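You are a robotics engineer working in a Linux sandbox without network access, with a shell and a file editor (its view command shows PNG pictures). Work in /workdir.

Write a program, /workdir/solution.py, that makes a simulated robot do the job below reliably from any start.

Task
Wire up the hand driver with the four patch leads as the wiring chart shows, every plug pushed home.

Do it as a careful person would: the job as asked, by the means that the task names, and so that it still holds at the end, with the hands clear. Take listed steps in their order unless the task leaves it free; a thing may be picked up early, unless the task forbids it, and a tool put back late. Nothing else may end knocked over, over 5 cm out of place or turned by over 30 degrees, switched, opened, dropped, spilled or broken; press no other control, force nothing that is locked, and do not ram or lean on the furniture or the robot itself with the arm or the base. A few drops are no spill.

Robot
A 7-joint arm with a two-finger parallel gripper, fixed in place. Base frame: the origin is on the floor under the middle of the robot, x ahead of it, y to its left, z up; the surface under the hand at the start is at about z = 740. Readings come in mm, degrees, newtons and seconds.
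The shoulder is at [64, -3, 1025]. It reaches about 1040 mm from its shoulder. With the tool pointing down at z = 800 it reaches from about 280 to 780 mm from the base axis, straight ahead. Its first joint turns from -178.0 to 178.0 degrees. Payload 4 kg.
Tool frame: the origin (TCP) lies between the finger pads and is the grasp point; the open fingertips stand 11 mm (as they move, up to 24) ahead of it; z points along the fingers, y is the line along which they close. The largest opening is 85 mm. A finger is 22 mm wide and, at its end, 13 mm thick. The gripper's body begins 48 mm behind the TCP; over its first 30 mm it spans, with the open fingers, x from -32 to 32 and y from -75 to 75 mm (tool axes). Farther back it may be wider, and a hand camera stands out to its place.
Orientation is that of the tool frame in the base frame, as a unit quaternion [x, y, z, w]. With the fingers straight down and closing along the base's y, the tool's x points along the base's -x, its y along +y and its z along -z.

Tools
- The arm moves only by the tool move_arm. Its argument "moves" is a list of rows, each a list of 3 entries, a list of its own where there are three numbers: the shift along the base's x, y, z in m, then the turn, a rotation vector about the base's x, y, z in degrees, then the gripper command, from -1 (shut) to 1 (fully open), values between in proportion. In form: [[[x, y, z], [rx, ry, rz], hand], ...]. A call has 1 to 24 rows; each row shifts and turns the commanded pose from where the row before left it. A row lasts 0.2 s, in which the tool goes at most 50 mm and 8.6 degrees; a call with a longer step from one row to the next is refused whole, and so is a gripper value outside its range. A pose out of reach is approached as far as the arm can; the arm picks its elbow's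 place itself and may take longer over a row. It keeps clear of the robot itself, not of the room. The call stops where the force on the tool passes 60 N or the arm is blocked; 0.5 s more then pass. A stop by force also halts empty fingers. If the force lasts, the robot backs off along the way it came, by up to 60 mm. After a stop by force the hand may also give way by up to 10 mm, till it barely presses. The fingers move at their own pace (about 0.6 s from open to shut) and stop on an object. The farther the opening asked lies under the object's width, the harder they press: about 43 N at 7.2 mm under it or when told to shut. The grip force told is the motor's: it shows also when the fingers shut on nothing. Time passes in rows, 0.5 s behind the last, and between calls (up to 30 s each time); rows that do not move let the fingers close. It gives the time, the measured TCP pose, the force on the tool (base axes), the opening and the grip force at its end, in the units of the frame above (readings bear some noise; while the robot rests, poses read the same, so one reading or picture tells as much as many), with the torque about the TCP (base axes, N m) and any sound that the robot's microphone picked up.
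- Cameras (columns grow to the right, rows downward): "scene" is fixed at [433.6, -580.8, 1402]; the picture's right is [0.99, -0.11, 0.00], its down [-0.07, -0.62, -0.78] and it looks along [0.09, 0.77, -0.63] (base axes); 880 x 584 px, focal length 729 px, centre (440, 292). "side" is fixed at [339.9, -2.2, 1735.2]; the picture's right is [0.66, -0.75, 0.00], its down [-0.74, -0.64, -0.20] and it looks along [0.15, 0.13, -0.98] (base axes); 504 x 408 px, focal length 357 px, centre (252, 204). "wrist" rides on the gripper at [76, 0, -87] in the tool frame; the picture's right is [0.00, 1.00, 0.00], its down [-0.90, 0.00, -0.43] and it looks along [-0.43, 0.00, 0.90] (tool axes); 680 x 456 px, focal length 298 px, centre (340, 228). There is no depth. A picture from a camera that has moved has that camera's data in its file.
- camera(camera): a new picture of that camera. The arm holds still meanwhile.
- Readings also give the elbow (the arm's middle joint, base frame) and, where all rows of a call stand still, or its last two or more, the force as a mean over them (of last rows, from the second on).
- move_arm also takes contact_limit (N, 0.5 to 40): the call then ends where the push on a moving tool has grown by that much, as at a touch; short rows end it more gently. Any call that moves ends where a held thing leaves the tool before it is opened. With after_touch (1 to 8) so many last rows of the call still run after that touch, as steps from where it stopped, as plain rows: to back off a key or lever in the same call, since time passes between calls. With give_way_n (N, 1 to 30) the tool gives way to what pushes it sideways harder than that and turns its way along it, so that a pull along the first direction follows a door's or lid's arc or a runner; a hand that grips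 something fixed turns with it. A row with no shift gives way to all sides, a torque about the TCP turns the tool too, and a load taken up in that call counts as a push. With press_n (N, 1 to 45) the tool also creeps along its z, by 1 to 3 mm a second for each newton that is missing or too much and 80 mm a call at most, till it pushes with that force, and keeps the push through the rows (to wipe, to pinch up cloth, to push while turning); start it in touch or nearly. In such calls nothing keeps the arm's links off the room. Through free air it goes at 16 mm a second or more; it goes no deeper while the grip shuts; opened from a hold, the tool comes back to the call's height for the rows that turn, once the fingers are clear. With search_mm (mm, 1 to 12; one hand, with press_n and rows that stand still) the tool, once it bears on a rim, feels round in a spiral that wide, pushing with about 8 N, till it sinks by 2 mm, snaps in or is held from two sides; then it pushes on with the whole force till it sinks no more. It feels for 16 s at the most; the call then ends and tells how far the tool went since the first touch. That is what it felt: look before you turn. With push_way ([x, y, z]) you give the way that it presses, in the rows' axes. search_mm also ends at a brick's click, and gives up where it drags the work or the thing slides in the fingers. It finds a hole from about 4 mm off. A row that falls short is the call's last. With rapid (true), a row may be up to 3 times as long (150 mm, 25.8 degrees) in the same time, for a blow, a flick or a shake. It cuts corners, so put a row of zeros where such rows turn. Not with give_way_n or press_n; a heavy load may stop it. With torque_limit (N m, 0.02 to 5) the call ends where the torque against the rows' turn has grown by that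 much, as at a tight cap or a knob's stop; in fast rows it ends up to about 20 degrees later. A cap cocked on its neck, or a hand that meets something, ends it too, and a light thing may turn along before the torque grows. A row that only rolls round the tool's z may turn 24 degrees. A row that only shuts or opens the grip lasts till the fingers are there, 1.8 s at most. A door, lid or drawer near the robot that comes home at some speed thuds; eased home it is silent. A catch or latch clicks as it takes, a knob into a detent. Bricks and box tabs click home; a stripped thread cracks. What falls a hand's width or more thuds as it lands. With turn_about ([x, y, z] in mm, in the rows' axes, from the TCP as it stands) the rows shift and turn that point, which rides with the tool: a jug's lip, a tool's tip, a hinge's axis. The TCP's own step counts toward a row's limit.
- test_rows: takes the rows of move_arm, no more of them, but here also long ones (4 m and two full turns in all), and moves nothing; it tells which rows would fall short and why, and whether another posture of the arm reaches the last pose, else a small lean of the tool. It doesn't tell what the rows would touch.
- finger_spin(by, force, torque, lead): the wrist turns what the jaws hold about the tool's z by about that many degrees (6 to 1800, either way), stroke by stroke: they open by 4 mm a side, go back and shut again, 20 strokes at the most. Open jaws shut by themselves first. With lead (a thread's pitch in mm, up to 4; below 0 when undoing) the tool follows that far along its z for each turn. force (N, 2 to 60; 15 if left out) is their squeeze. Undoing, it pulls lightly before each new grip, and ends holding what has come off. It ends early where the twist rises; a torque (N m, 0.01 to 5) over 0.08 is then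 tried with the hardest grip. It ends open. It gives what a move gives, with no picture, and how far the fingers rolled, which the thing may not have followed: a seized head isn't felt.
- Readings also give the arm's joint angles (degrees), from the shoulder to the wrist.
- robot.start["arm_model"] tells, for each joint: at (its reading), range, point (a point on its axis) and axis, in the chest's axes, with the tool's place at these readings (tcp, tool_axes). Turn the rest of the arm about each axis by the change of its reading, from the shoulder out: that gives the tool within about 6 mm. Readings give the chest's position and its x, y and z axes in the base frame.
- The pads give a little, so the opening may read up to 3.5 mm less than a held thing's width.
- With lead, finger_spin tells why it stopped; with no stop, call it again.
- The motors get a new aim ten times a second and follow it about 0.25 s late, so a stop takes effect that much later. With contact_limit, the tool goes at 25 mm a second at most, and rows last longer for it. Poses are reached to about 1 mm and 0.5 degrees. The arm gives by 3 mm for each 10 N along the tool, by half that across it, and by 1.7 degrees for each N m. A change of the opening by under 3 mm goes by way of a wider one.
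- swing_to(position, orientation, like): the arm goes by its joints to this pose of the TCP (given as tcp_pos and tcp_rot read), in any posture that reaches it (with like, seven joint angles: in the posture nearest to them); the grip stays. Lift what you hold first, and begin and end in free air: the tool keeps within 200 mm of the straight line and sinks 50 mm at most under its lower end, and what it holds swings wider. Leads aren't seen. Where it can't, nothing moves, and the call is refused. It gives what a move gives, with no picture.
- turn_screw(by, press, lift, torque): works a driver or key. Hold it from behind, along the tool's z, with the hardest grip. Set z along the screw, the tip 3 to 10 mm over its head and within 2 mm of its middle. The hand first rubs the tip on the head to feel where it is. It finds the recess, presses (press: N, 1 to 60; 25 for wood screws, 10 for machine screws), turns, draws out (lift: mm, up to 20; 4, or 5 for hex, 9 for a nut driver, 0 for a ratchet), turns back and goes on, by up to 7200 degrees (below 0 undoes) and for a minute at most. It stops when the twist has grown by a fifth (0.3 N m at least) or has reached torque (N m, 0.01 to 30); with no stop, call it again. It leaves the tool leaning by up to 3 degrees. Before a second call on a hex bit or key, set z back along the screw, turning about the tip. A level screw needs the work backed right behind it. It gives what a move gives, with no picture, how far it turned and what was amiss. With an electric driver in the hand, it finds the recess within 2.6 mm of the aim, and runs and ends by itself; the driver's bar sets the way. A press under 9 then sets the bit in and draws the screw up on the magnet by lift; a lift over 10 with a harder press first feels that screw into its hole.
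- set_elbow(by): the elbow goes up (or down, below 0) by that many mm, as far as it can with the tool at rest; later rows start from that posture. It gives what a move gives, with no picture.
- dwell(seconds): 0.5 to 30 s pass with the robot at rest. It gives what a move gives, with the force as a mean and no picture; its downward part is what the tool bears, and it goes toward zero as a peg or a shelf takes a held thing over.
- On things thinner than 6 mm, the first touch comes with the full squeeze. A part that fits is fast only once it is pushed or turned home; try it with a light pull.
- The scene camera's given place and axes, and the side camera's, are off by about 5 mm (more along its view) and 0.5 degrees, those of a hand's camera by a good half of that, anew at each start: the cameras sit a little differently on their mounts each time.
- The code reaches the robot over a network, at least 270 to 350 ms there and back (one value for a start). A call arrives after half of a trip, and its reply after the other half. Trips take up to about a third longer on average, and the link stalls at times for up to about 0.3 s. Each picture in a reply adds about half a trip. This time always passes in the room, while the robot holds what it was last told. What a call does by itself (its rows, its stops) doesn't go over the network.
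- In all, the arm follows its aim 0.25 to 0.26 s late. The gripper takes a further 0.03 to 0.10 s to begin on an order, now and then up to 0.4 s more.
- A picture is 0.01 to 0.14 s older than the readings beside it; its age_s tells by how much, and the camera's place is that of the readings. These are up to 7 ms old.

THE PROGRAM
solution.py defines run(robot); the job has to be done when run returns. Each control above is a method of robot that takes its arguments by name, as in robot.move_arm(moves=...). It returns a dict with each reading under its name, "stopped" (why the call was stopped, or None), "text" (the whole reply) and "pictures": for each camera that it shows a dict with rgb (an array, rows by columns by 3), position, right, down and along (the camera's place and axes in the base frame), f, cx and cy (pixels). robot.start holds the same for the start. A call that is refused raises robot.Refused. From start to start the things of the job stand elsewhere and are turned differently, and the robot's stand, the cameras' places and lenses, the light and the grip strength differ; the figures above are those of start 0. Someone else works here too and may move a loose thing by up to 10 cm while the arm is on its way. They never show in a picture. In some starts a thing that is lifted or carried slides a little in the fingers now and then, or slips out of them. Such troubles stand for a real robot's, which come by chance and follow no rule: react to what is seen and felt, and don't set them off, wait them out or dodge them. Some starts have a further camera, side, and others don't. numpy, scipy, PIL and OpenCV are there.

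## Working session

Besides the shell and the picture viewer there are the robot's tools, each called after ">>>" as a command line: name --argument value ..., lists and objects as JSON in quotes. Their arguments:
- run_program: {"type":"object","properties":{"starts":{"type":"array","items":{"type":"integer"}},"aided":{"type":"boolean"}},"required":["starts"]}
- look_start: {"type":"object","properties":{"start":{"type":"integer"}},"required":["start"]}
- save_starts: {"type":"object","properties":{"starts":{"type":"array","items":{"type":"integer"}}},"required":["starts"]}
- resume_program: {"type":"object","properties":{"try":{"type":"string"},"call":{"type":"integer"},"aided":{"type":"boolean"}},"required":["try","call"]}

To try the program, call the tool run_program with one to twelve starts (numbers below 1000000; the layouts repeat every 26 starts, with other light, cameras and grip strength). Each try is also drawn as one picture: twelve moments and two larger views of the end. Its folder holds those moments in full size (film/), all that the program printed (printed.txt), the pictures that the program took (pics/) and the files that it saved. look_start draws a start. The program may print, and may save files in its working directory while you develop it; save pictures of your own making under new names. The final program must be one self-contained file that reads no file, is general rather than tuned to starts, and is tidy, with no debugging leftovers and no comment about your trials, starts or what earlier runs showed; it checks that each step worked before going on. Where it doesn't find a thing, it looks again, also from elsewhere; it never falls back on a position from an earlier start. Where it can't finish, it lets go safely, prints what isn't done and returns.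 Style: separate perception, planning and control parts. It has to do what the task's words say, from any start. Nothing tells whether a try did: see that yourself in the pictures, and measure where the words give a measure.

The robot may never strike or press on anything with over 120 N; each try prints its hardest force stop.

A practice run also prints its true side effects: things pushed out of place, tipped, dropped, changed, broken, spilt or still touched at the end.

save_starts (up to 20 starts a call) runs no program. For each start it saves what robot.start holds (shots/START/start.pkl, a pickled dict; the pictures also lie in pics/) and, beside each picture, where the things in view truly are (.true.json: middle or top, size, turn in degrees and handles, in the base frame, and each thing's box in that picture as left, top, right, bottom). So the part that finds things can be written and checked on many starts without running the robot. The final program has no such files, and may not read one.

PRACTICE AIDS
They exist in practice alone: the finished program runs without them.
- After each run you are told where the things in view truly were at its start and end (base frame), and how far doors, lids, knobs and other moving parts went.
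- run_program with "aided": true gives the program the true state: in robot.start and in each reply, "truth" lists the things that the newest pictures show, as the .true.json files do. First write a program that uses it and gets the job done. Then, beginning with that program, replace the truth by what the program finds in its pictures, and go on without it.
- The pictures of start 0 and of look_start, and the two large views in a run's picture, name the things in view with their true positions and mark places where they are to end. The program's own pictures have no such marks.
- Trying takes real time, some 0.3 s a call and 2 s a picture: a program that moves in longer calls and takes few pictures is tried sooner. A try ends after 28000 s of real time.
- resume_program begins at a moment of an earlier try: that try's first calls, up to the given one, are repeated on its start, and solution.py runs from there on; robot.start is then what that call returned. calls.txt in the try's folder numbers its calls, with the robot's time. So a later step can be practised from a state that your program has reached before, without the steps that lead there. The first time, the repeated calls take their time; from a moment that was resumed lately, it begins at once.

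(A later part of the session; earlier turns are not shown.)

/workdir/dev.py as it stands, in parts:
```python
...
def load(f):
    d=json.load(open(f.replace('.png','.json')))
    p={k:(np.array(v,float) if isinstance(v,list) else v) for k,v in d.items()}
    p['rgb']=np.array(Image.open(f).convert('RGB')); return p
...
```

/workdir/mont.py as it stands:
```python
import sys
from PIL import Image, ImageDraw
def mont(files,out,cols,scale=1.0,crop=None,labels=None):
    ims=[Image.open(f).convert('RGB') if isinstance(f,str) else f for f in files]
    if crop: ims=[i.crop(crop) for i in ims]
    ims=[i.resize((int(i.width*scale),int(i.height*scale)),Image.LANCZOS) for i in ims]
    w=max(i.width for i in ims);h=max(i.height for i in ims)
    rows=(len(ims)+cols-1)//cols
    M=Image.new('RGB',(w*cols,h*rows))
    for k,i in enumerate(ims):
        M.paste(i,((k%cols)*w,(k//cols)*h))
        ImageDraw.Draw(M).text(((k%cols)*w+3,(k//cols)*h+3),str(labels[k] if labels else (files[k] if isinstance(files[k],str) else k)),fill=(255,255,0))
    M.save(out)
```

View /workdir/v/a.png

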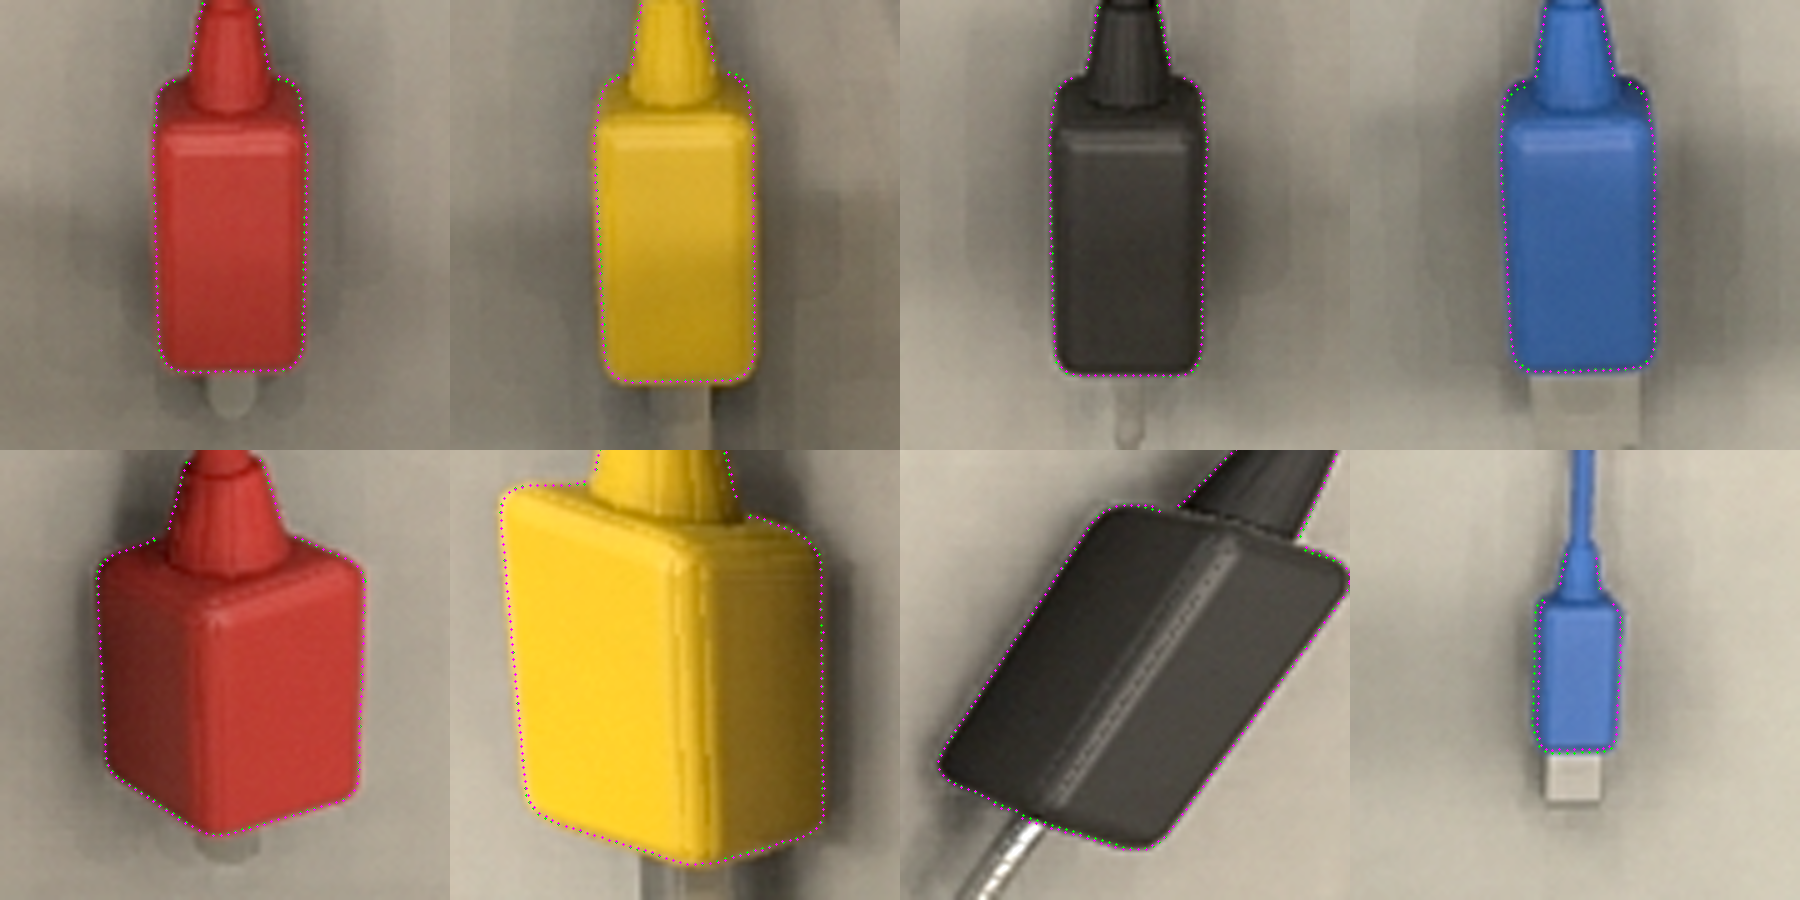

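```bash
cd /workdir; cat > main.py <<'E'
"""Wire up the hand driver with four patch leads.

Units are mm, degrees and newtons, in the base frame. A plug's frame has its
origin in the middle of the plug's body and its x along the pin.
"""
from dataclasses import dataclass

import cv2
import numpy as np
from scipy import ndimage
from scipy.optimize import least_squares
from scipy.spatial.transform import Rotation

# ------------------------------------------------------------------ equipment

# The wiring chart: the two sockets that each lead joins.
CHART = {
    "red": ("power supply 24 V", "hand driver POWER"),
    "yellow": ("stop box OUT", "hand driver STOP"),
    "black": ("hand driver WRIST", "force sensor WRIST"),
    "blue": ("hand driver NET", "computer ROBOT"),
}
# The labelled sockets: place along the row of boxes (to the left) and kind of plug.
SOCKETS = {
    "power supply 12 V": (430, "red"),
    "power supply 24 V": (370, "red"),
    "stop box OUT": (273, "yellow"),
    "hand driver POWER": (170, "red"),
    "hand driver STOP": (113, "yellow"),
    "hand driver WRIST": (57, "black"),
    "hand driver NET": (0, "blue"),
    "force sensor TIP": (-78, "black"),
    "force sensor WRIST": (-132, "black"),
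    "computer ROBOT": (-207, "blue"),
    "computer LAB": (-267, "blue"),
}
HOLE_AREA = {"red": 33.0, "yellow": 43.0, "black": 15.0, "blue": 118.0}
PIN_LENGTH = {"red": 10.0, "yellow": 30.0, "black": 14.0, "blue": 13.0}
TABLE_Z = 740.0
SOCKET_HEIGHT = 35.5
BOX_HEIGHT, BOX_SETBACK = 77.0, 35.0
TEAL_BOX_AT, YELLOW_BOX_AT = -105.0, 273.0
BODY_HALF = np.array([15.0, 8.0, 8.0])
BODY_ROUNDING = 2.5
BOOT_LENGTH, BOOT_RADII = 10.0, (5.0, 3.0)
UP = np.array([0.0, 0.0, 1.0])


def turn(yaw=0.0, pitch=0.0, roll=0.0):
    return Rotation.from_euler("ZYX", [yaw, pitch, roll], degrees=True).as_matrix()


def unit(vector):
    return vector / np.linalg.norm(vector)


def wrap(angle):
    return (angle + 180.0) % 360.0 - 180.0


@dataclass
class Pose:
    at: np.ndarray
    axes: np.ndarray

    def point(self, local):
        return np.asarray(local, float) @ self.axes.T + self.at

    def local(self, point):
        return (np.asarray(point, float) - self.at) @ self.axes

    def __matmul__(self, other):
        return Pose(self.point(other.at), self.axes @ other.axes)

    def inverse(self):
        return Pose(-self.at @ self.axes, self.axes.T)

    def shifted(self, shift):
        return Pose(self.at + shift, self.axes)

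    def nudged(self, change):
        """Shift and turn about the pose's own axes."""
        return self @ Pose(change[:3], Rotation.from_rotvec(change[3:], degrees=True).as_matrix())

    @property
    def angles(self):
        return Rotation.from_matrix(self.axes).as_euler("ZYX", degrees=True)


class Trouble(Exception):
    """A step did not work."""


# ----------------------------------------------------------------- perception

FINGER_ROW = 268
CIRCLE = np.array([[np.cos(a), np.sin(a)] for a in np.linspace(0, 2 * np.pi, 24, endpoint=False)])
CORNERS = np.array([[x, y, z] for x in (-1, 1) for y in (-1, 1) for z in (-1, 1)])


class View:
    """One picture with its camera's geometry."""

    def __init__(self, picture, mount=np.zeros(6)):
        self.picture = picture
        axes = np.array([picture[name] for name in ("right", "down", "along")], float).T
        given = Pose(np.array(picture["position"], float), Rotation.from_matrix(axes).as_matrix())
        self.pose = given.nudged(mount)
        self.f = picture["f"]
        self.centre = np.array([picture["cx"], picture["cy"]])
        self.rgb = picture["rgb"]
        self._balanced = None

    def project(self, points):
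        local = self.pose.local(points)
        return self.centre + self.f * local[..., :2] / np.maximum(local[..., 2:], 1.0)

    def ray(self, pixel):
        flat = (np.asarray(pixel, float) - self.centre) / self.f
        return np.concatenate([flat, np.ones_like(flat[..., :1])], -1) @ self.pose.axes.T

    def at_height(self, pixel, z):
        ray = self.ray(pixel)
        return self.pose.at + ray * (z - self.pose.at[2]) / np.minimum(ray[..., 2:], -1e-3)

    def sample(self, image, points, outside=np.nan):
        pixel = (self.project(points) - 0.5).astype(np.float32)
        return cv2.remap(image, pixel[..., 0], pixel[..., 1], cv2.INTER_LINEAR, borderValue=outside)

    @property
    def balanced(self):
        """The picture scaled so that the table top is a neutral 1."""
        if self._balanced is None:
            table = np.median(self.rgb[:200:4, ::4].reshape(-1, 3), axis=0)
            self._balanced = (self.rgb / np.maximum(table, 1.0)).astype(np.float32)
        return self._balanced

    def contrast(self, colour):
        """An image that is high on a lead of this colour and low on the table."""
        red, green, blue = cv2.split(self.balanced)
        if colour == "black":
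            return 1.0 - (red + green + blue) / 3
        return {"red": red - green, "yellow": green - blue, "blue": blue - red}[colour]

    def mask(self, colour):
        red, green, blue = cv2.split(cv2.GaussianBlur(self.balanced, (0, 0), 0.6))
        top = np.maximum(np.maximum(red, green), blue) + 0.05
        if colour == "red":
            return (red - green > 0.4 * top) & (green - blue < 0.25 * top)
        if colour == "yellow":
            return (green - blue > 0.3 * top) & (red > 0.9 * green)
        if colour == "blue":
            return (blue - red > 0.35 * top) & (blue - green > 0.2 * top)
        if colour == "teal":
            return (green - red > 0.25 * top) & (abs(blue - green) < 0.22 * top)
        level = cv2.morphologyEx((red + green + blue) / 3, cv2.MORPH_CLOSE, np.ones((61, 61)))
        low = np.minimum(np.minimum(red, green), blue)
        return (top - 0.05 < 0.58 * np.minimum(level, 1.2)) & (top - 0.05 - low < 0.3 * top)


def guess_row(view):
    """A rough frame of the row of boxes (x into the sockets) from the two coloured boxes."""
    places = []
    for colour in ("teal", "yellow"):
        mask = cv2.morphologyEx(view.mask(colour).astype(np.uint8), cv2.MORPH_CLOSE, np.ones((5, 5)))
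        mask = cv2.morphologyEx(mask, cv2.MORPH_OPEN, np.ones((7, 7)))
        _, _, stats, centres = cv2.connectedComponentsWithStats(mask)
        blobs = []
        for area, centre in zip(stats[1:, cv2.CC_STAT_AREA], centres[1:]):
            place = view.at_height(centre, TABLE_Z + 0.7 * BOX_HEIGHT)
            if 1500 < area * (view.pose.local(place)[2] / view.f) ** 2 < 25000:
                blobs.append(place)
        places.append(blobs)
    span = YELLOW_BOX_AT - TEAL_BOX_AT
    pairs = [(abs(np.linalg.norm(b - a) - span), a, b) for a in places[0] for b in places[1]]
    if not pairs or min(pair[0] for pair in pairs) > 45:
        return None
    _, teal, yellow = min(pairs, key=lambda pair: pair[0])
    left = unit(yellow - teal)
    middle = Pose((teal + yellow) / 2, turn(np.degrees(np.arctan2(-left[0], left[1]))))
    origin = middle.point([-BOX_SETBACK, -(YELLOW_BOX_AT + TEAL_BOX_AT) / 2, 0])
    return Pose(np.array([origin[0], origin[1], TABLE_Z + SOCKET_HEIGHT]), middle.axes)


def centre_hole(view, grey, place, axes):
    """Centre and area of a dark hole in a plain light plate near this place, or None."""
    u, v = np.meshgrid(*[np.arange(-10, 10.01, 0.25)] * 2)
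    inner = (abs(u) < 8.5) & (abs(v) < 7)
    plate = ~inner & (abs(v) < 9)
    for _ in range(3):
        patch = view.sample(grey, place + u[..., None] * axes[:, 1] + v[..., None] * axes[:, 2])
        if np.isnan(patch).any():
            return None
        light, dark = np.median(patch[plate]), np.median(patch[np.hypot(u, v) < 1.2])
        if dark > 0.6 * light:
            return None
        weight = np.clip((0.85 * light - patch) / (0.75 * light - 0.9 * dark), 0, 1) * inner
        place = place + ((weight * u).sum() * axes[:, 1] + (weight * v).sum() * axes[:, 2]) / weight.sum()
    if patch[plate].std() > 0.12 * light:
        return None
    return place, weight.sum() / 16


def find_holes(view, row):
    """Socket holes in a picture, as (place at the sockets' height, area)."""
    grey = view.rgb.astype(np.float32).mean(2)
    smooth = cv2.GaussianBlur(grey, (0, 0), 0.7)
    spots = smooth < 0.62 * cv2.morphologyEx(smooth, cv2.MORPH_CLOSE, np.ones((21, 21)))
    _, _, stats, centres = cv2.connectedComponentsWithStats(spots.astype(np.uint8))
    holes = []
    for (_, _, width, height, area), centre in zip(stats[1:], centres[1:]):
        place = view.at_height(centre + 0.5, row.at[2])
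        if area >= 5 and max(width, height) < 60 and abs(row.local(place)[0]) < 70:
            hole = centre_hole(view, grey, place, row.axes)
            if hole:
                holes.append((view.at_height(view.project(hole[0]), row.at[2]), hole[1]))
    return holes


def name_holes(holes, row):
    """The socket's name (or None) for each hole, by the pattern of spacings and hole sizes."""
    names = list(SOCKETS)
    pattern = np.array([[0, SOCKETS[name][0], 0] for name in names], float)
    places = np.array([place for place, _ in holes]).reshape(-1, 3)
    sizes = np.array([HOLE_AREA[SOCKETS[name][1]] for name in names])
    alike = abs(np.log(np.array([area for _, area in holes])[:, None] / sizes)) < 0.45
    best_score, best = 0.0, [None] * len(holes)
    for hole, socket in zip(*np.nonzero(alike)):
        for skew in np.arange(-12, 12.1, 0.75):
            axes = turn(skew) @ row.axes
            trial = Pose(places[hole] - axes @ pattern[socket], axes)
            miss = np.linalg.norm(places[:, None] - trial.point(pattern), axis=2)
            fit = np.maximum(1 - miss / 12, 0) * alike
            if fit.max(1).sum() > best_score:
                best_score = fit.max(1).sum()
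                best = [names[line.argmax()] if line.max() > 0 else None for line in fit]
    return best


def adjust_row(sightings, row):
    """Solve the row's frame, each socket's place and the camera's mounting error together.

    A sighting is (picture, socket name, pixel).
    """
    names = sorted({name for _, name, _ in sightings})
    given = [View(picture) for picture, _, _ in sightings]

    def unpack(x):
        frame = Pose(row.at + x[6:9], turn(x[9]) @ row.axes)
        offsets = x[10:].reshape(-1, 3)
        return frame, {name: frame.point(off + [0, SOCKETS[name][0], 0]) for name, off in zip(names, offsets)}

    def errors(x):
        places = unpack(x)[1]
        mount = Pose(np.zeros(3), np.eye(3)).nudged(x[:6])
        pixels = []
        for view, (_, name, pixel) in zip(given, sightings):
            local = mount.local(view.pose.local(places[name]))
            pixels.append(view.centre + view.f * local[:2] / local[2] - pixel)
        return np.concatenate([np.ravel(pixels) / 0.15, x[:3] / 3, x[3:6] / 0.4, x[10:] / 0.3])

    x = least_squares(errors, np.zeros(10 + 3 * len(names)), x_scale="jac").x
    solved = least_squares(errors, x, x_scale="jac", loss="soft_l1", f_scale=2.0)
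    frame, places = unpack(solved.x)
    return frame, places, solved.x[:6], 0.15 * np.median(abs(solved.fun[:2 * len(sightings)]))


def ring(x, radius):
    return np.column_stack([np.full(len(CIRCLE), x), radius * CIRCLE])


def plug_parts(view, plug):
    """Points, in the plug's frame, whose hulls in this picture are its body, boot and cable stub."""
    sight = unit(plug.local(view.pose.at))
    across = unit(np.cross(sight, view.pose.axes[:, 0] @ plug.axes))
    disc = BODY_ROUNDING * CIRCLE @ np.array([across, np.cross(sight, across)])
    body = ((CORNERS * (BODY_HALF - BODY_ROUNDING))[:, None] + disc).reshape(-1, 3)
    back = -BODY_HALF[0] - BOOT_LENGTH
    boot = np.vstack([ring(-BODY_HALF[0], BOOT_RADII[0]), ring(back, BOOT_RADII[1])])
    return body, boot, np.vstack([ring(back + 1, 2.3), ring(back - 12, 3.0)])


def paint(view, points):
    """A mask of the convex hull of these points."""
    image = np.zeros(view.rgb.shape[:2], np.uint8)
    hull = cv2.convexHull(np.clip((view.project(points) - 0.5) * 8, -1e6, 1e6).astype(np.int32))
    return cv2.fillConvexPoly(image, hull, 1, shift=3).view(bool)


def silhouette(view, plug):
    body, boot, _ = plug_parts(view, plug)
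    return paint(view, plug.point(body)) | paint(view, plug.point(boot))


def outline(view, plug):
    """Points of the plug's outline, in its frame, with their outward normals in the picture."""
    rims = []
    for part in plug_parts(view, plug):
        pixels = view.project(plug.point(part))
        hull = cv2.convexHull(pixels.astype(np.float32), returnPoints=False)[:, 0]
        hull = np.append(hull, hull[0])
        rims.append((part[hull], pixels[hull]))
    points, normals = [], []
    for index, (corners, pixels) in enumerate(rims[:2]):
        sides = np.diff(pixels, axis=0)
        run = np.append(0, np.cumsum(np.hypot(*sides.T)))
        steps = np.arange(0, run[-1], 1.5)
        side = sides[np.searchsorted(run, steps, side="right") - 1]
        point = np.column_stack([np.interp(steps, run, axis) for axis in corners.T])
        seen = view.project(plug.point(point))
        normal = side[:, ::-1] * [1, -1] / np.hypot(*side.T)[:, None]
        normal *= np.sign(((seen - pixels.mean(0)) * normal).sum(1))[:, None]
        free = (seen > 3).all(1) & (seen < np.array(view.rgb.shape[1::-1]) - 3).all(1)
        for _, other in rims[:index] + rims[index + 1:]:
            polygon = other.astype(np.float32)
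            free &= np.array([cv2.pointPolygonTest(polygon, tuple(p), True) < -1.2 for p in seen])
        points.append(point[free])
        normals.append(normal[free])
    return np.vstack(points), np.vstack(normals)


def find_edges(image, pixels, normals, reach):
    """Where the image falls most steeply along each normal, and by how much."""
    steps = np.arange(-reach - 1, reach + 1.01, 0.25)
    spots = pixels[:, None] + steps[:, None] * normals[:, None] - 0.5
    values = ndimage.map_coordinates(image, [spots[..., 1], spots[..., 0]], mode="nearest", prefilter=False)
    fall, steps = values[:, :-4] - values[:, 4:], steps[2:-2]
    peak = np.clip((fall * np.exp(-0.25 * (steps / reach) ** 2)).argmax(1), 1, len(steps) - 2)
    before, top, after = (fall[np.arange(len(peak)), peak + k] for k in (-1, 0, 1))
    fine = np.clip(0.5 * (before - after) / np.minimum(before - 2 * top + after, -1e-6), -1, 1)
    return steps[peak] + 0.25 * fine, top


EDGE_BIAS = 0.55
FLAT = (30, 30, 0.01, 0.01, 0.01, 30)
LOOSE = (30, 30, 3, 4, 4, 30)


def fit_plug(views, colour, guess, freedom, reaches=(6, 4, 2, 2), keep=None):
    """Fit the plug's outline to the pictures' edges; gives its pose and the share of edges that agree.

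    freedom is how far the pose may be expected to differ from the guess, along and about its axes.
    """
    images = [view.contrast(colour) for view in views]
    change = np.zeros(6)
    for reach in reaches:
        plug, matches, count = guess.nudged(change), [], 0
        for view, image in zip(views, images):
            points, normals = outline(view, plug)
            if keep:
                points, normals = points[keep(points)], normals[keep(points)]
            if len(points) < 8:
                return guess, 0.0
            pixels = view.project(plug.point(points))
            offset, fall = find_edges(image, pixels, normals, reach)
            clear = fall > max(0.25 * np.median(fall), 0.015)
            edges = pixels + normals * (offset + EDGE_BIAS)[:, None]
            matches.append((view, points[clear], normals[clear], edges[clear]))
            count += len(points)

        def misses(x):
            moved = guess.nudged(x)
            return np.concatenate([((view.project(moved.point(points)) - edges) * normals).sum(1)
                                   for view, points, normals, edges in matches])

        def errors(x):
            miss, scale = misses(x), reach / 5
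            return np.append(np.sign(miss) * np.sqrt(np.log1p((miss / scale) ** 2)), x / freedom)

        change = least_squares(errors, change, max_nfev=15).x
    return guess.nudged(change), np.count_nonzero(abs(misses(change)) < 0.7) / count


def table_area(view, row):
    """The part of a wrist picture that shows the table before the boxes, clear of the fingers."""
    rows, columns = np.indices(view.rgb.shape[:2])
    local = row.local(view.at_height(np.stack([columns, rows], -1) + 0.5, row.at[2] - SOCKET_HEIGHT))
    return (local[..., 0] < -2) & (local[..., 0] > -420) & (rows < FINGER_ROW)


def find_plugs(view, colour, row, plugged):
    """The plugs of this colour that lie on the table, best seen first."""
    whole = view.mask(colour)
    mask = whole & table_area(view, row)
    for plug in plugged:
        mask &= ~ndimage.binary_dilation(silhouette(view, plug), iterations=2)
    height = row.at[2] - SOCKET_HEIGHT + BODY_HALF[2]
    found = []
    for _ in range(6):
        depth = cv2.GaussianBlur(cv2.distanceTransform(mask.astype(np.uint8), cv2.DIST_L2, 5), (0, 0), 1.5)
        seed = np.array(np.unravel_index(depth.argmax(), depth.shape)[::-1])
        place = view.at_height(seed + 0.5, height)
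        scale = view.pose.local(place)[2] / view.f
        if depth.max() * scale < 4.5:
            break
        near = np.zeros(mask.shape, np.uint8)
        cv2.circle(near, tuple(map(int, seed)), int(20 / scale), 1, -1)
        core = (depth > 0.6 * depth.max()) & near.view(bool)
        place = view.at_height(np.argwhere(core).mean(0)[::-1] + 0.5, height)
        trials = [Pose(place, turn(yaw)) for yaw in range(-180, 180, 12)]
        plug = max(trials, key=lambda trial: plug_likeness(view, whole, trial))
        plug, agree = fit_plug([view], colour, plug, FLAT, reaches=(4, 3, 2))
        score = plug_likeness(view, whole, plug) + agree
        if score > 1.1:
            found.append((score, plug))
            mask &= ~ndimage.binary_dilation(silhouette(view, plug), iterations=2)
        mask &= ~ndimage.binary_dilation(core, iterations=3)
    return [plug for _, plug in sorted(found, key=lambda item: -item[0])]


def plug_likeness(view, mask, plug):
    """About 1 where the mask has a body, a boot behind it, and nothing round it or at the pin."""
    body = np.mgrid[-13:14:3.25, -6:7:3, 5:6].reshape(3, -1).T
    boot = np.mgrid[-32:-17:2, -1:2, 0:1].reshape(3, -1).T
    sight = plug.local(view.pose.at)
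    width = 11 + 7 * abs(sight[1] / sight[2])
    length = 18 + 7 * abs(sight[0] / sight[2])
    beside = np.array([[x, y, 0] for x in range(-12, 13, 3) for y in (-width, width)])
    ahead = np.array([[length + x, y, 0] for x in (0, 3, 6) for y in (-1, 0, 1)])
    image = mask.view(np.uint8)
    share = [view.sample(image, plug.point(part)[None], 0).mean() for part in (body, boot, beside, ahead)]
    return 0.6 * share[0] + 0.4 * share[1] - 0.5 * share[2] - 0.3 * share[3]


# ------------------------------------------------------------------- planning

TOOL_DOWN = np.diag([-1.0, 1.0, -1.0])
FINGER_REACH, FINGER_HALF_WIDTH = 23.8, 11.0


def attitude(yaw, lean):
    """Tool axes with the fingers pointing down, leaning forward, and the camera behind them."""
    return turn(yaw, -lean) @ TOOL_DOWN


def grasp_pose(plug, table_z, lean, clearance):
    """The tool's pose for a side grip on the body, with the fingertips this far over the table."""
    axes = attitude(plug.angles[0], lean)
    ahead = unit(plug.axes[:, 0] * [1, 1, 0])
    tips = plug.at - 2.5 * ahead
    tips[2] = table_z + clearance + FINGER_HALF_WIDTH * abs(np.sin(np.radians(lean)))
    return Pose(tips - FINGER_REACH * axes[:, 2], axes)


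# -------------------------------------------------------------------- control

POSTURE = [-20, 20, -50, 85, -160, -75, -30]
OPEN_GAP, APPROACH_GAP = 85.0, 30.0


class Arm:
    """Moves the tool to poses, and keeps the latest readings."""

    def __init__(self, robot):
        self.robot = robot
        self.reading = robot.start
        self.grip = 1.0
        self.mount = np.zeros(6)

    @property
    def pose(self):
        return Pose(np.array(self.reading["tcp_pos"], float), Rotation.from_quat(self.reading["tcp_rot"]).as_matrix())

    @property
    def force(self):
        return np.array(self.reading.get("mean force", self.reading["wrist_force"]), float)

    @property
    def gap(self):
        return self.reading["finger_gap"]

    def row(self, shift=np.zeros(3), rotation=np.zeros(3)):
        return [(np.asarray(shift) / 1000).tolist(), np.asarray(rotation).tolist(), self.grip]

    def send(self, rows, **options):
        for first in range(0, len(rows), 24):
            self.reading = self.robot.move_arm(moves=rows[first:first + 24], **options)
            if self.reading["stopped"]:
                break
        return self.reading["stopped"]

    def rows_through(self, poses, step):
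        rows, here = [], self.pose
        for pose in poses:
            shift = pose.at - here.at
            rotation = Rotation.from_matrix(pose.axes @ here.axes.T).as_rotvec(degrees=True)
            count = int(max(np.linalg.norm(shift) / step, np.linalg.norm(rotation) / min(step / 4, 8))) + 1
            rows += [self.row(shift / count, rotation / count)] * count
            here = pose
        return rows

    def move(self, *poses, step=40.0, gap=None, **options):
        """Go in straight lines through the poses; gives the reason if the move was stopped."""
        if gap is not None:
            self.grip = gap / 42.5 - 1
        return self.send(self.rows_through(poses, step), **options)

    def settle(self, pose, tolerance, tries=4):
        for _ in range(tries):
            here = self.pose
            twist = Rotation.from_matrix(pose.axes @ here.axes.T).as_rotvec(degrees=True)
            if np.linalg.norm(pose.at - here.at) < tolerance and np.linalg.norm(twist) < 0.6:
                break
            self.send([self.row(0.35 * (pose.at - here.at), 0.3 * twist)] * 2)

    def set_gap(self, gap):
        self.grip = gap / 42.5 - 1
        self.send([self.row()] * 2)

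    def swing(self, pose, posture):
        orientation = Rotation.from_matrix(pose.axes).as_quat().tolist()
        self.reading = self.robot.swing_to(position=pose.at.tolist(), orientation=orientation, like=posture)

    def look(self, camera="wrist"):
        picture = self.robot.camera(camera=camera)["pictures"][camera]
        return View(picture, self.mount if camera == "wrist" else np.zeros(6))


class Job:
    def __init__(self, robot):
        self.arm = Arm(robot)
        self.row = None
        self.sockets = {}
        self.plugged = {}

    @property
    def table_z(self):
        return self.row.at[2] - SOCKET_HEIGHT

    def over_row(self, back, along, height, yaw=0.0, lean=0.0):
        return Pose(self.row.point([-back, along, height - SOCKET_HEIGHT]),
                    attitude(self.row.angles[0] + yaw, lean))

    def survey(self):
        arm = self.arm
        home = Pose(np.array([420.0, 130.0, 1120.0]), attitude(0, 0))
        arm.move(home)
        arm.swing(home, POSTURE)
        arm.move(Pose(np.array([440.0, 130.0, 1100.0]), attitude(0, 15)))
        self.row = guess_row(arm.look())
        views = []
        for along, yaw, lean, height in ((-180, 0, 20, 125), (-70, -30, 25, 115), (0, 30, 5, 140), (80, 0, 30, 115),
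                                         (180, -30, 5, 140), (270, 30, 25, 120), (330, 0, 12, 125)):
            arm.move(self.over_row(35 if lean > 10 else 15, along, height, yaw, lean))
            views.append(arm.look())
        holes = [(view, hole) for view in views for hole in find_holes(view, self.row)]
        names = name_holes([hole for _, hole in holes], self.row)
        sightings = [(view.picture, name, view.project(hole[0])) for (view, hole), name in zip(holes, names) if name]
        guess = self.row
        self.row, self.sockets, arm.mount, error = adjust_row(sightings, self.row)
        log("survey", guess.at, guess.angles, len(sightings), self.row.at, self.row.angles, arm.mount, error)

    def seat(self, name):
        return Pose(self.sockets[name] - BODY_HALF[0] * self.row.axes[:, 0], self.row.axes)

    def connect(self, colour, name):
        arm = self.arm
        arm.move(self.over_row(205, 80, 333), gap=APPROACH_GAP)
        view = arm.look()
        plugs = find_plugs(view, colour, self.row, list(self.plugged.values()))
        log("plugs", colour, [(plug.at, plug.angles[0]) for plug in plugs])
        side = 1 if name == CHART[colour][0] else -1
        plug = max(plugs, key=lambda p: side * self.row.local(p.at)[1])
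        lean = 10.0
        grasp = grasp_pose(plug, self.table_z, lean, 2.0)
        first = Pose(grasp.at + 75 * UP, attitude(plug.angles[0], 0))
        arm.move(first)
        views = [arm.look()]
        plug, agree = fit_plug(views, colour, plug, FLAT, reaches=(8, 5, 3, 2))
        grasp = grasp_pose(plug, self.table_z, lean, 2.0)
        arm.move(grasp.shifted(30 * UP), step=20)
        views.append(arm.look())
        plug, agree = fit_plug(views, colour, plug, LOOSE)
        log("plug", plug.at, plug.angles, agree)
        grasp = grasp_pose(plug, self.table_z, lean, 2.0)
        arm.move(grasp.shifted(3 * UP), step=8)
        arm.move(grasp, step=2, contact_limit=4)
        arm.set_gap(0)
        held = arm.pose.inverse() @ plug
        log("held", held.at, (Pose(np.zeros(3), TOOL_DOWN) @ held).angles)
        pitch = (Pose(np.zeros(3), TOOL_DOWN) @ held).angles[1]
        held = Pose(held.at * [1, 0, 1], TOOL_DOWN @ turn(0, pitch))
        arm.move(arm.pose.shifted(45 * UP - 8 * self.row.axes[:, 0]), step=15)
        ahead = self.row.axes[:, 0]
        home = self.seat(name) @ held.inverse()
        pin = PIN_LENGTH[colour]
        ready = home.shifted(-(pin + 25) * ahead)
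        arm.move(ready.shifted(18 * UP), ready, step=20)
        view = arm.look()
        seen, agree = fit_plug([view], colour, arm.pose @ held, (2, 1, 2, 0.1, 3, 0.1))
        change = (arm.pose @ held).inverse() @ seen
        log("in hand", change.at, change.angles, agree)
        near = home.shifted(-(pin + 2.5) * ahead)
        arm.move(near, step=6)
        arm.settle(near, 0.5)
        log("near", arm.pose.at - near.at)
        arm.send([arm.row()] * 8, press_n=22, search_mm=3, push_way=ahead.tolist())
        log("pressed", arm.pose.at - home.at, arm.reading["text"])
        arm.send([arm.row()] * 2)
        for _ in range(7):
            arm.send([arm.row(-1.0 * ahead)] + [arm.row()] * 2)
            log("pull", arm.pose.at - home.at, arm.force)
            if arm.force[0] > 3:
                break
        arm.set_gap(APPROACH_GAP)
        arm.look()
        arm.move(arm.pose.shifted(60 * UP - 10 * ahead), step=15)
        self.plugged[name] = self.seat(name)


def run(robot):
    job = Job(robot)
    job.survey()
    for colour, names in CHART.items():
        for name in names:
            job.connect(colour, name)
    job.arm.move(job.over_row(205, 80, 333))
    job.arm.look()
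E
cat > dbg.py <<'E'


# ---- development only
import time as _time
np.set_printoptions(precision=2, suppress=True, linewidth=200)
_N = [0]


def _fmt(a):
    if isinstance(a, (float, np.floating)): return "%.2f" % a
    if isinstance(a, (list, tuple)): return "(" + ", ".join(map(_fmt, a)) + ")"
    if isinstance(a, Pose): return "<%s %s>" % (a.at.round(1), a.angles.round(1))
    return str(a)


def log(*a):
    print("[%d]" % _N[0], *map(_fmt, a))


class _Spy:
    def __init__(s, r):
        s.r = r; s.start = r.start; s.Refused = r.Refused; s.f = open("trace.txt", "w"); s.pics = {}

    def __getattr__(s, name):
        def call(**k):
            out = getattr(s.r, name)(**k); _N[0] += 1
            if name == "camera":
                p = out["pictures"][k["camera"]]
                s.pics[_N[0]] = dict(p, rgb=cv2.imencode(".png", p["rgb"])[1], truth=out.get("truth"))
                print(_N[0], "camera", k["camera"], file=s.f)
            elif "tcp_pos" in out:
                print(_N[0], name, len(k.get("moves", [])), {a: b for a, b in k.items() if a not in ("moves", "push_way", "orientation")} or "", out["tcp_pos"], "F", out.get("mean force", out["wrist_force"]), out["finger_gap"], np.round(out["joint angles"]).astype(int).tolist(), out.get("heard", ""), out["stopped"] or "", file=s.f)
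            else:
                print(_N[0], name, out["text"], file=s.f)
            s.f.flush()
            return out
        return call


_run = run


def run(robot):
    import pickle
    spy = _Spy(robot)
    try:
        _run(spy)
    finally:
        pickle.dump(spy.pics, open("pics.pkl", "wb"))
E
cat > dv.py <<'E'
import pickle,cv2,glob,numpy as np,sys
from PIL import Image
from mont import mont
import main as M
from main import *
np.set_printoptions(precision=2, suppress=True, linewidth=200)
M.log=print
def pics(run):
    d=pickle.load(open(glob.glob(f'runs/{run}/pics.pkl')[0],'rb'))
    for p in d.values(): p['rgb']=cv2.imdecode(p['rgb'],1)
    return d
def show(run,ns,cols=3,scale=1.0,crop=None,gain=1.3,out='v/a.png'):
    P=pics(run); mont([Image.fromarray(np.clip(P[n]['rgb']*gain,0,255).astype(np.uint8)) for n in ns],out,cols,scale,crop,labels=ns)
E
cat > t3.py <<'E'
from dv import *
import time
for s in (0,1,3,14,23,10):
    O=pickle.load(open(f'runs/004_start{s}/out.pkl','rb'))
    V=[View(o['pic']) for o in O]
    t=time.time()
    row=guess_row(V[0]); print(s,row and (row.at,row.angles))
    if row is None: row=Pose(np.array([580,100,775.5]),np.eye(3))
    holes = [(view, hole) for view in V[1:8] for hole in find_holes(view, row)]
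    names = name_holes([hole for _, hole in holes], row)
    sg = [(view.picture, name, view.project(hole[0])) for (view, hole), name in zip(holes, names) if name]
    row,S,mount,e=adjust_row(sg,row); print(len(holes),len(sg),row.at,row.angles,mount,e,time.time()-t)
    v=View(O[0]['pic'],mount)
    for c in CHART: print('  ',c,[(p.at.round(1).tolist(),round(p.angles[0])) for p in find_plugs(v,c,row,[])])
    print(time.time()-t)
E
python3 t3.py
```

```text
0 (array([662.22,   7.24, 775.5 ]), array([2.21, 0.  , 0.  ]))
35 33 [674.16  14.09 774.95] [0.01 0.   0.  ] [-1.1   1.03  0.22 -0.02  0.08 -0.01] 0.046127699980530686 1.7122831344604492
   red [([608.1, 365.8, 747.5], 23), ([641.8, 272.9, 747.5], 21)]
   yellow [([610.2, 121.3, 747.5], 3), ([602.4, 220.6, 747.5], 2)]
   black [([530.1, 68.2, 747.5], -17), ([559.0, 163.2, 747.5], -15)]
   blue [([564.5, -160.8, 747.5], 1), ([561.8, -61.0, 747.5], 0)]
2.9419901371002197
1 (array([574.66, 102.12, 775.5 ]), array([3.25, 0.  , 0.  ]))
34 34 [573.99 114.58 775.22] [-0.03  0.    0.  ] [1.63 1.   3.64 0.07 0.01 0.04] 0.057324558653689905 1.550227403640747
   red [([441.3, 398.4, 747.7], -35), ([497.7, 481.0, 747.7], 145)]
   yellow [([479.1, 334.6, 747.7], -3), ([474.1, 235.0, 747.7], -2)]
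   black [([463.8, 179.0, 747.7], -23)]
   blue [([496.6, -93.2, 747.7], 33), ([442.2, -9.3, 747.7], 30)]
2.371401309967041
3 (array([577.59,  52.92, 775.5 ]), array([3.01, 0.  , 0.  ]))
37 34 [573.91  64.96 775.51] [0.01 0.   0.  ] [ 0.47 -3.26 -2.69 -0.17 -0.01 -0.25] 0.06582694884522766 1.6711146831512451
   red []
   yellow [([495.8, 262.3, 748.0], -5), ([495.3, 162.3, 748.0], -4)]
   black [([451.3, 111.7, 748.0], -17), ([482.8, 207.1, 748.0], -20)]
   blue [([455.9, -45.8, 748.0], 11), ([474.9, -143.8, 748.0], 12)]
2.2939670085906982
14 (array([577.31,  51.79, 775.5 ]), array([3.03, 0.  , 0.  ]))
37 36 [575.18  65.36 775.56] [-0.01  0.    0.  ] [ 1.23 -1.74 -1.13 -0.05  0.04 -0.1 ] 0.05254717440524815 1.890204668045044
   red [([528.9, 335.0, 748.1], 0), ([529.3, 235.3, 748.1], 1)]
   yellow [([444.2, 177.5, 748.1], 15), ([469.6, 80.1, 748.1], 13)]
   black [([507.4, 28.9, 748.1], 6), ([497.7, 128.4, 748.1], 6)]
   blue []
2.636763572692871
23 (array([576.54, 156.09, 775.5 ]), array([3.43, 0.  , 0.  ]))
35 31 [575.34 165.64 774.86] [0.01 0.   0.  ] [-0.39  0.32 -2.7   0.1  -0.03  0.26] 0.04104263355942806 1.374077320098877
   red [([523.5, 461.0, 747.4], -4)]
   yellow [([472.7, 270.7, 747.4], 17), ([444.8, 366.5, 747.4], 16)]
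   black [([510.5, 219.6, 747.4], 1), ([512.2, 119.9, 747.4], 2)]
   blue [([473.4, -39.7, 747.4], -1), ([475.5, 60.3, 747.4], -2)]
2.295891046524048
10 (array([573.36,  55.8 , 775.5 ]), array([2.52, 0.  , 0.  ]))
34 32 [573.96  66.21 775.15] [0.02 0.   0.  ] [ 1.87 -1.07  0.99  0.21 -0.2   0.1 ] 0.0720339129090064 1.2817440032958984
   red []
   yellow [([455.7, 166.1, 747.6], -3), ([460.4, 265.9, 747.6], -3)]
   black [([482.6, 32.9, 747.6], 36), ([423.6, 113.3, 747.6], -143)]
   blue []
1.9010770320892334
```

```bash
cd /workdir; cat main.py dbg.py > solution.py
```

```text
(no output)
```

>>> run_program --starts '[25]'

```text
start 25: the program ran to its end; ended at 373 s after 209 calls; force stops 0; side effects: none; picture: runs/006_start25/film.png
truly, at the start (base frame, mm): red patch lead middle [442.0, 399.0, 743.0]; red plug middle [557.0, 447.0, 748.0], turned -91.0 degrees; red plug middle [555.0, 347.0, 748.0], turned -91.0 degrees; yellow patch lead middle [391.0, 236.0, 743.0]; yellow plug middle [514.0, 289.0, 748.0], turned -88.0 degrees; yellow plug middle [517.0, 189.0, 748.0], turned -88.0 degrees; black patch lead middle [375.0, 93.0, 743.0]; black plug middle [493.0, 139.0, 748.0], turned -92.0 degrees; black plug middle [489.0, 39.0, 748.0], turned -92.0 degrees; blue patch lead middle [377.0, -58.0, 743.0]; blue plug middle [503.0, -46.0, 748.0], turned -108.0 degrees; blue plug middle [472.0, -142.0, 748.0], turned -108.0 degrees
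truly, at the end (base frame, mm): red patch lead middle [504.0, 335.0, 759.0]; red plug middle [610.0, 435.0, 776.0], turned -90.0 degrees; red plug middle [610.0, 235.0, 776.0], turned -91.0 degrees; yellow patch lead middle [500.0, 261.0, 757.0]; yellow plug middle [620.0, 338.0, 776.0], turned -90.0 degrees; yellow plug middle [619.0, 178.0, 776.0], turned -90.0 degrees; black patch lead middle [519.0, 50.0, 770.0]; black plug middle [612.0, 122.0, 776.0], turned -90.0 degrees; black plug middle [612.0, -67.0, 776.0], turned -91.0 degrees; blue patch lead middle [506.0, -38.0, 757.0]; blue plug middle [611.0, 65.0, 776.0], turned -90.0 degrees; blue plug middle [611.0, -142.0, 776.0], turned -90.0 degrees
[[1.0, 0.0, 0.0], [0.0, 1.0, 0.0], [0.0, 0.0, 1.0]]
heard: snap
stopped in row 8: it sank and bears again, or is held from two sides; the commanded pose is now the measured one
[156] pull [0.95 0.1  1.29] [ 1.93 -0.24 -0.89]
[157] pull [0.95 0.1  1.29] [ 2.44 -0.38 -0.88]
[158] pull [0.95 0.1  1.29] [ 4.49 -0.04 -1.63]
[163] plugs blue (([ 470.36 -141.54  747.97], -17.90), ([501.31 -47.32 747.97], -18.55))
[167] plug [500.49 -46.58 748.4 ] [-17.61   5.33  -0.01] 0.91
[170] held [-2.29 -0.55 20.73] [-0.31 15.54 -0.11]
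[173] in hand [ 3.78 -1.35 -2.78] [ 0.04 -8.97 -0.05] 0.49
[176] near [0.12 0.43 0.19]
[177] pressed [1.72 0.22 1.49] time_s: 318.0
tcp_pos: [603.2, 64.4, 796.2]
tcp_rot: [-0.001, 0.996, 0.003, 0.094]
wrist_force: [-2.4, -1.4, 0.3]
mean force: [-9.13, -1.57, 1.04]
moment: [0.02, 0.01, -0.06]
finger_gap: 16.1
grip_force: 41.7
joint angles: [-13.2, 47.5, -33.4, 95.9, -136.7, -38.3, -42.2]
elbow: [358.7, -78.9, 1311.3]
joints allow a turn about the tool's z of: [160.0, -240.0]
the tool went since the first touch: [10.2, -0.6, 2.5]
chest position: [0.2, 0.2, 1024.7]
chest axes: [[1.0, 0.0, 0.0], [0.0, 1.0, 0.0], [0.0, 0.0, 1.0]]
heard: snap
stopped in row 8: it sank and bears again, or is held from two sides; the commanded pose is now the measured one
[179] pull [1.72 0.22 1.49] [-1.33  0.2  -0.18]
[180] pull [1.62 0.22 1.49] [ 2.22  0.03 -1.  ]
[181] pull [1.52 0.12 1.29] [ 3.99  0.62 -0.15]
[186] plugs blue (([ 474.17 -139.44  747.97], -53.10))
[190] plug [ 473.71 -139.19  748.51] [-51.8    6.09  -0.16] 0.95
[193] held [-2.64 -0.03 19.16] [-0.29 16.26 -0.27]
[196] in hand [ 2.42 -0.48 -2.92] [ 0.14 -7.94 -0.05] 0.82
[199] near [-0.16 -0.07  0.28]
[200] pressed [2.54 0.62 2.38] time_s: 358.5
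tcp_pos: [604.1, -142.3, 795.4]
tcp_rot: [0.001, 0.996, 0.0, 0.084]
wrist_force: [-2.7, -0.3, -1.7]
mean force: [-9.17, 0.15, 1.32]
moment: [-0.03, -0.02, 0.0]
finger_gap: 16.0
grip_force: 41.5
joint angles: [-38.7, 51.5, -39.2, 90.6, -137.6, -43.0, -17.0]
elbow: [313.0, -211.5, 1291.2]
joints allow a turn about the tool's z of: [180.0, -210.0]
the tool went since the first touch: [14.7, 1.6, 2.8]
chest position: [0.2, 0.2, 1024.7]
chest axes: [[1.0, 0.0, 0.0], [0.0, 1.0, 0.0], [0.0, 0.0, 1.0]]
heard: snap
stopped in row 8: it sank and bears again, or is held from two sides; the commanded pose is now the measured one
[202] pull [2.54 0.72 2.38] [ 1.54 -0.52 -1.17]
[203] pull [2.54 0.72 2.38] [ 2.66 -0.68 -0.92]
[204] pull [2.44 0.72 2.28] [ 4.48 -0.45 -1.6 ]
```

```bash
cd /workdir; grep -E '^\[|since|heard' runs/006_start25/printed.txt | head -82 | cut -c1-150; cat > sh.py <<'E'
from dv import *
r=sys.argv[1]; P=pics(r); ks=sorted(P); print(ks)
E
python3 -c "
from dv import *
P=pics('006_start25'); ks=sorted(P)[8:]; print(ks)
show('006_start25',ks[0::5],3,1.0,crop=(20,0,660,320))
show('006_start25',[k for i in range(8) for k in ks[5*i+2:5*i+4]],8,2.2,crop=(285,150,395,360),gain=1.8,out='v/b.png')
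"
```

```text
[18] survey [623.81  53.   775.5 ] [2.97 0.   0.  ] 29 [624.24  64.14 775.47] [0.03 0.   0.  ] [ 1.51 -4.91  7.49 -0.06  0.13  0.18] 0.07
[20] plugs red (([556.5  446.86 747.97], -0.81), ([555.01 346.91 747.97], -0.83))
[24] plug [556.76 446.19 747.1 ] [-0.77  1.45  0.03] 1.00
[27] held [-2.44  0.32 21.78] [-0.44 11.66 -0.08]
[30] in hand [ 2.03 -1.71 -3.13] [ 0.04 -3.96  0.01] 0.78
[32] near [ 0.2  -0.25  0.27]
[33] pressed [2.3  1.24 0.67] time_s: 64.7
the tool went since the first touch: [6.9, 0.7, 1.5]
heard: snap
[35] pull [2.3  1.24 0.57] [-1.21 -0.07  0.  ]
[36] pull [2.3  1.24 0.57] [ 2.12  1.03 -0.46]
[37] pull [2.2  1.24 0.57] [ 4.35  1.16 -0.95]
[42] plugs red (([555.17 346.88 747.97], -0.58))
[46] plug [555.45 346.11 746.73] [-0.69  1.49 -0.25] 0.99
[49] held [-2.24 -0.52 22.32] [ 0.34 11.7  -0.28]
[52] in hand [ 2.83 -1.32 -1.65] [ 0.03 -5.02  0.01] 0.75
[57] near [0.39 0.16 0.33]
[58] pressed [1.39 0.06 0.13] time_s: 114.1
the tool went since the first touch: [6.6, -0.6, 1.3]
heard: snap
[60] pull [1.39 0.06 0.13] [-0.97  0.13 -0.19]
[61] pull [1.39 0.06 0.03] [ 2.37  0.16 -0.94]
[62] pull [1.29 0.06 0.03] [ 4.59  0.55 -0.78]
[67] plugs yellow (([506.94 189.09 747.97], 1.23), ([504.   289.56 747.97], 3.08))
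[71] plug [504.01 288.35 746.91] [1.87 1.06 0.45] 0.99
[74] held [-1.06  0.41 22.73] [ 0.03 11.16  0.5 ]
[77] in hand [ 2.65 -1.19 -2.05] [-0.06 -4.16  0.02] 0.85
[82] near [ 0.91 -0.35  0.01]
[83] pressed [2.01 1.14 0.21] time_s: 157.1
the tool went since the first touch: [18.9, 0.2, 2.0]
heard: snap
[85] pull [2.01 1.04 0.21] [-2.74  0.68 -0.69]
[86] pull [1.91 1.04 0.11] [ 1.25  0.81 -1.15]
[87] pull [1.91 1.04 0.11] [ 4.15  0.35 -1.65]
[92] plugs yellow (([509.74 190.38 747.97], -19.67))
[96] plug [509.96 189.54 746.4 ] [-20.27   0.52   0.21] 1.00
[99] held [-3.31 -0.57 23.12] [ 0.46 10.46  0.46]
[102] in hand [ 2.05 -1.11 -1.91] [ 0.03 -3.72 -0.  ] 0.75
[106] near [-0.43  0.11  0.21]
[107] pressed [1.97 0.49 0.51] time_s: 196.5
the tool went since the first touch: [18.1, 0.0, 1.3]
heard: snap
[109] pull [1.87 0.49 0.31] [ 0.28  0.35 -1.11]
[110] pull [1.77 0.49 0.21] [ 2.51  0.3  -0.94]
[111] pull [1.77 0.59 0.21] [ 6.45  0.47 -2.09]
[116] plugs black (([490.61 138.54 747.97], -2.02), ([487.41  38.84 747.97], -1.18))
[120] plug [490.48 138.14 747.3 ] [-1.72  1.41  0.29] 1.00
[123] held [-3.29  0.97 21.65] [ 0.04 11.86  0.6 ]
[126] in hand [-5.99 -0.01  5.57] [ 0.04  7.56 -0.03] 0.61
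[128] near [ 0.44 -0.19 -0.04]
[129] pressed [ 1.74 -0.    1.26] time_s: 239.0
the tool went since the first touch: [7.4, -0.7, 2.1]
heard: snap
[131] pull [ 1.74 -0.    1.26] [-0.76  0.68 -0.38]
[132] pull [ 1.64 -0.    1.16] [ 1.95  0.3  -0.98]
[133] pull [ 1.64 -0.    1.16] [ 4.36  0.26 -1.56]
[138] plugs black (([489.63  36.65 747.97], -11.76))
[142] plug [488.99  36.06 747.73] [-12.32   1.05   0.03] 1.00
[145] held [-2.26 -0.46 21.5 ] [-0.48 11.19 -0.19]
[148] in hand [-5.64  0.19  4.82] [ 0.05  8.55 -0.05] 0.62
[153] near [0.55 0.11 0.59]
[154] pressed [1.05 0.1  1.39] time_s: 278.1
the tool went since the first touch: [10.0, -0.2, 1.4]
heard: snap
[156] pull [0.95 0.1  1.29] [ 1.93 -0.24 -0.89]
[157] pull [0.95 0.1  1.29] [ 2.44 -0.38 -0.88]
[158] pull [0.95 0.1  1.29] [ 4.49 -0.04 -1.63]
[163] plugs blue (([ 470.36 -141.54  747.97], -17.90), ([501.31 -47.32 747.97], -18.55))
[167] plug [500.49 -46.58 748.4 ] [-17.61   5.33  -0.01] 0.91
[170] held [-2.29 -0.55 20.73] [-0.31 15.54 -0.11]
[173] in hand [ 3.78 -1.35 -2.78] [ 0.04 -8.97 -0.05] 0.49
[176] near [0.12 0.43 0.19]
[177] pressed [1.72 0.22 1.49] time_s: 318.0
the tool went since the first touch: [10.2, -0.6, 2.5]
heard: snap
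[179] pull [1.72 0.22 1.49] [-1.33  0.2  -0.18]
[180] pull [1.62 0.22 1.49] [ 2.22  0.03 -1.  ]
[181] pull [1.52 0.12 1.29] [ 3.99  0.62 -0.15]
[186] plugs blue (([ 474.17 -139.44  747.97], -53.10))
[190] plug [ 473.71 -139.19  748.51] [-51.8    6.09  -0.16] 0.95
[193] held [-2.64 -0.03 19.16] [-0.29 16.26 -0.27]
[196] in hand [ 2.42 -0.48 -2.92] [ 0.14 -7.94 -0.05] 0.82
[20, 22, 24, 30, 39, 42, 44, 46, 52, 64, 67, 69, 71, 77, 89, 92, 94, 96, 102, 113, 116, 118, 120, 126, 135, 138, 140, 142, 148, 160, 163, 165, 167, 173, 183, 186, 188, 190, 196, 206, 209]
```

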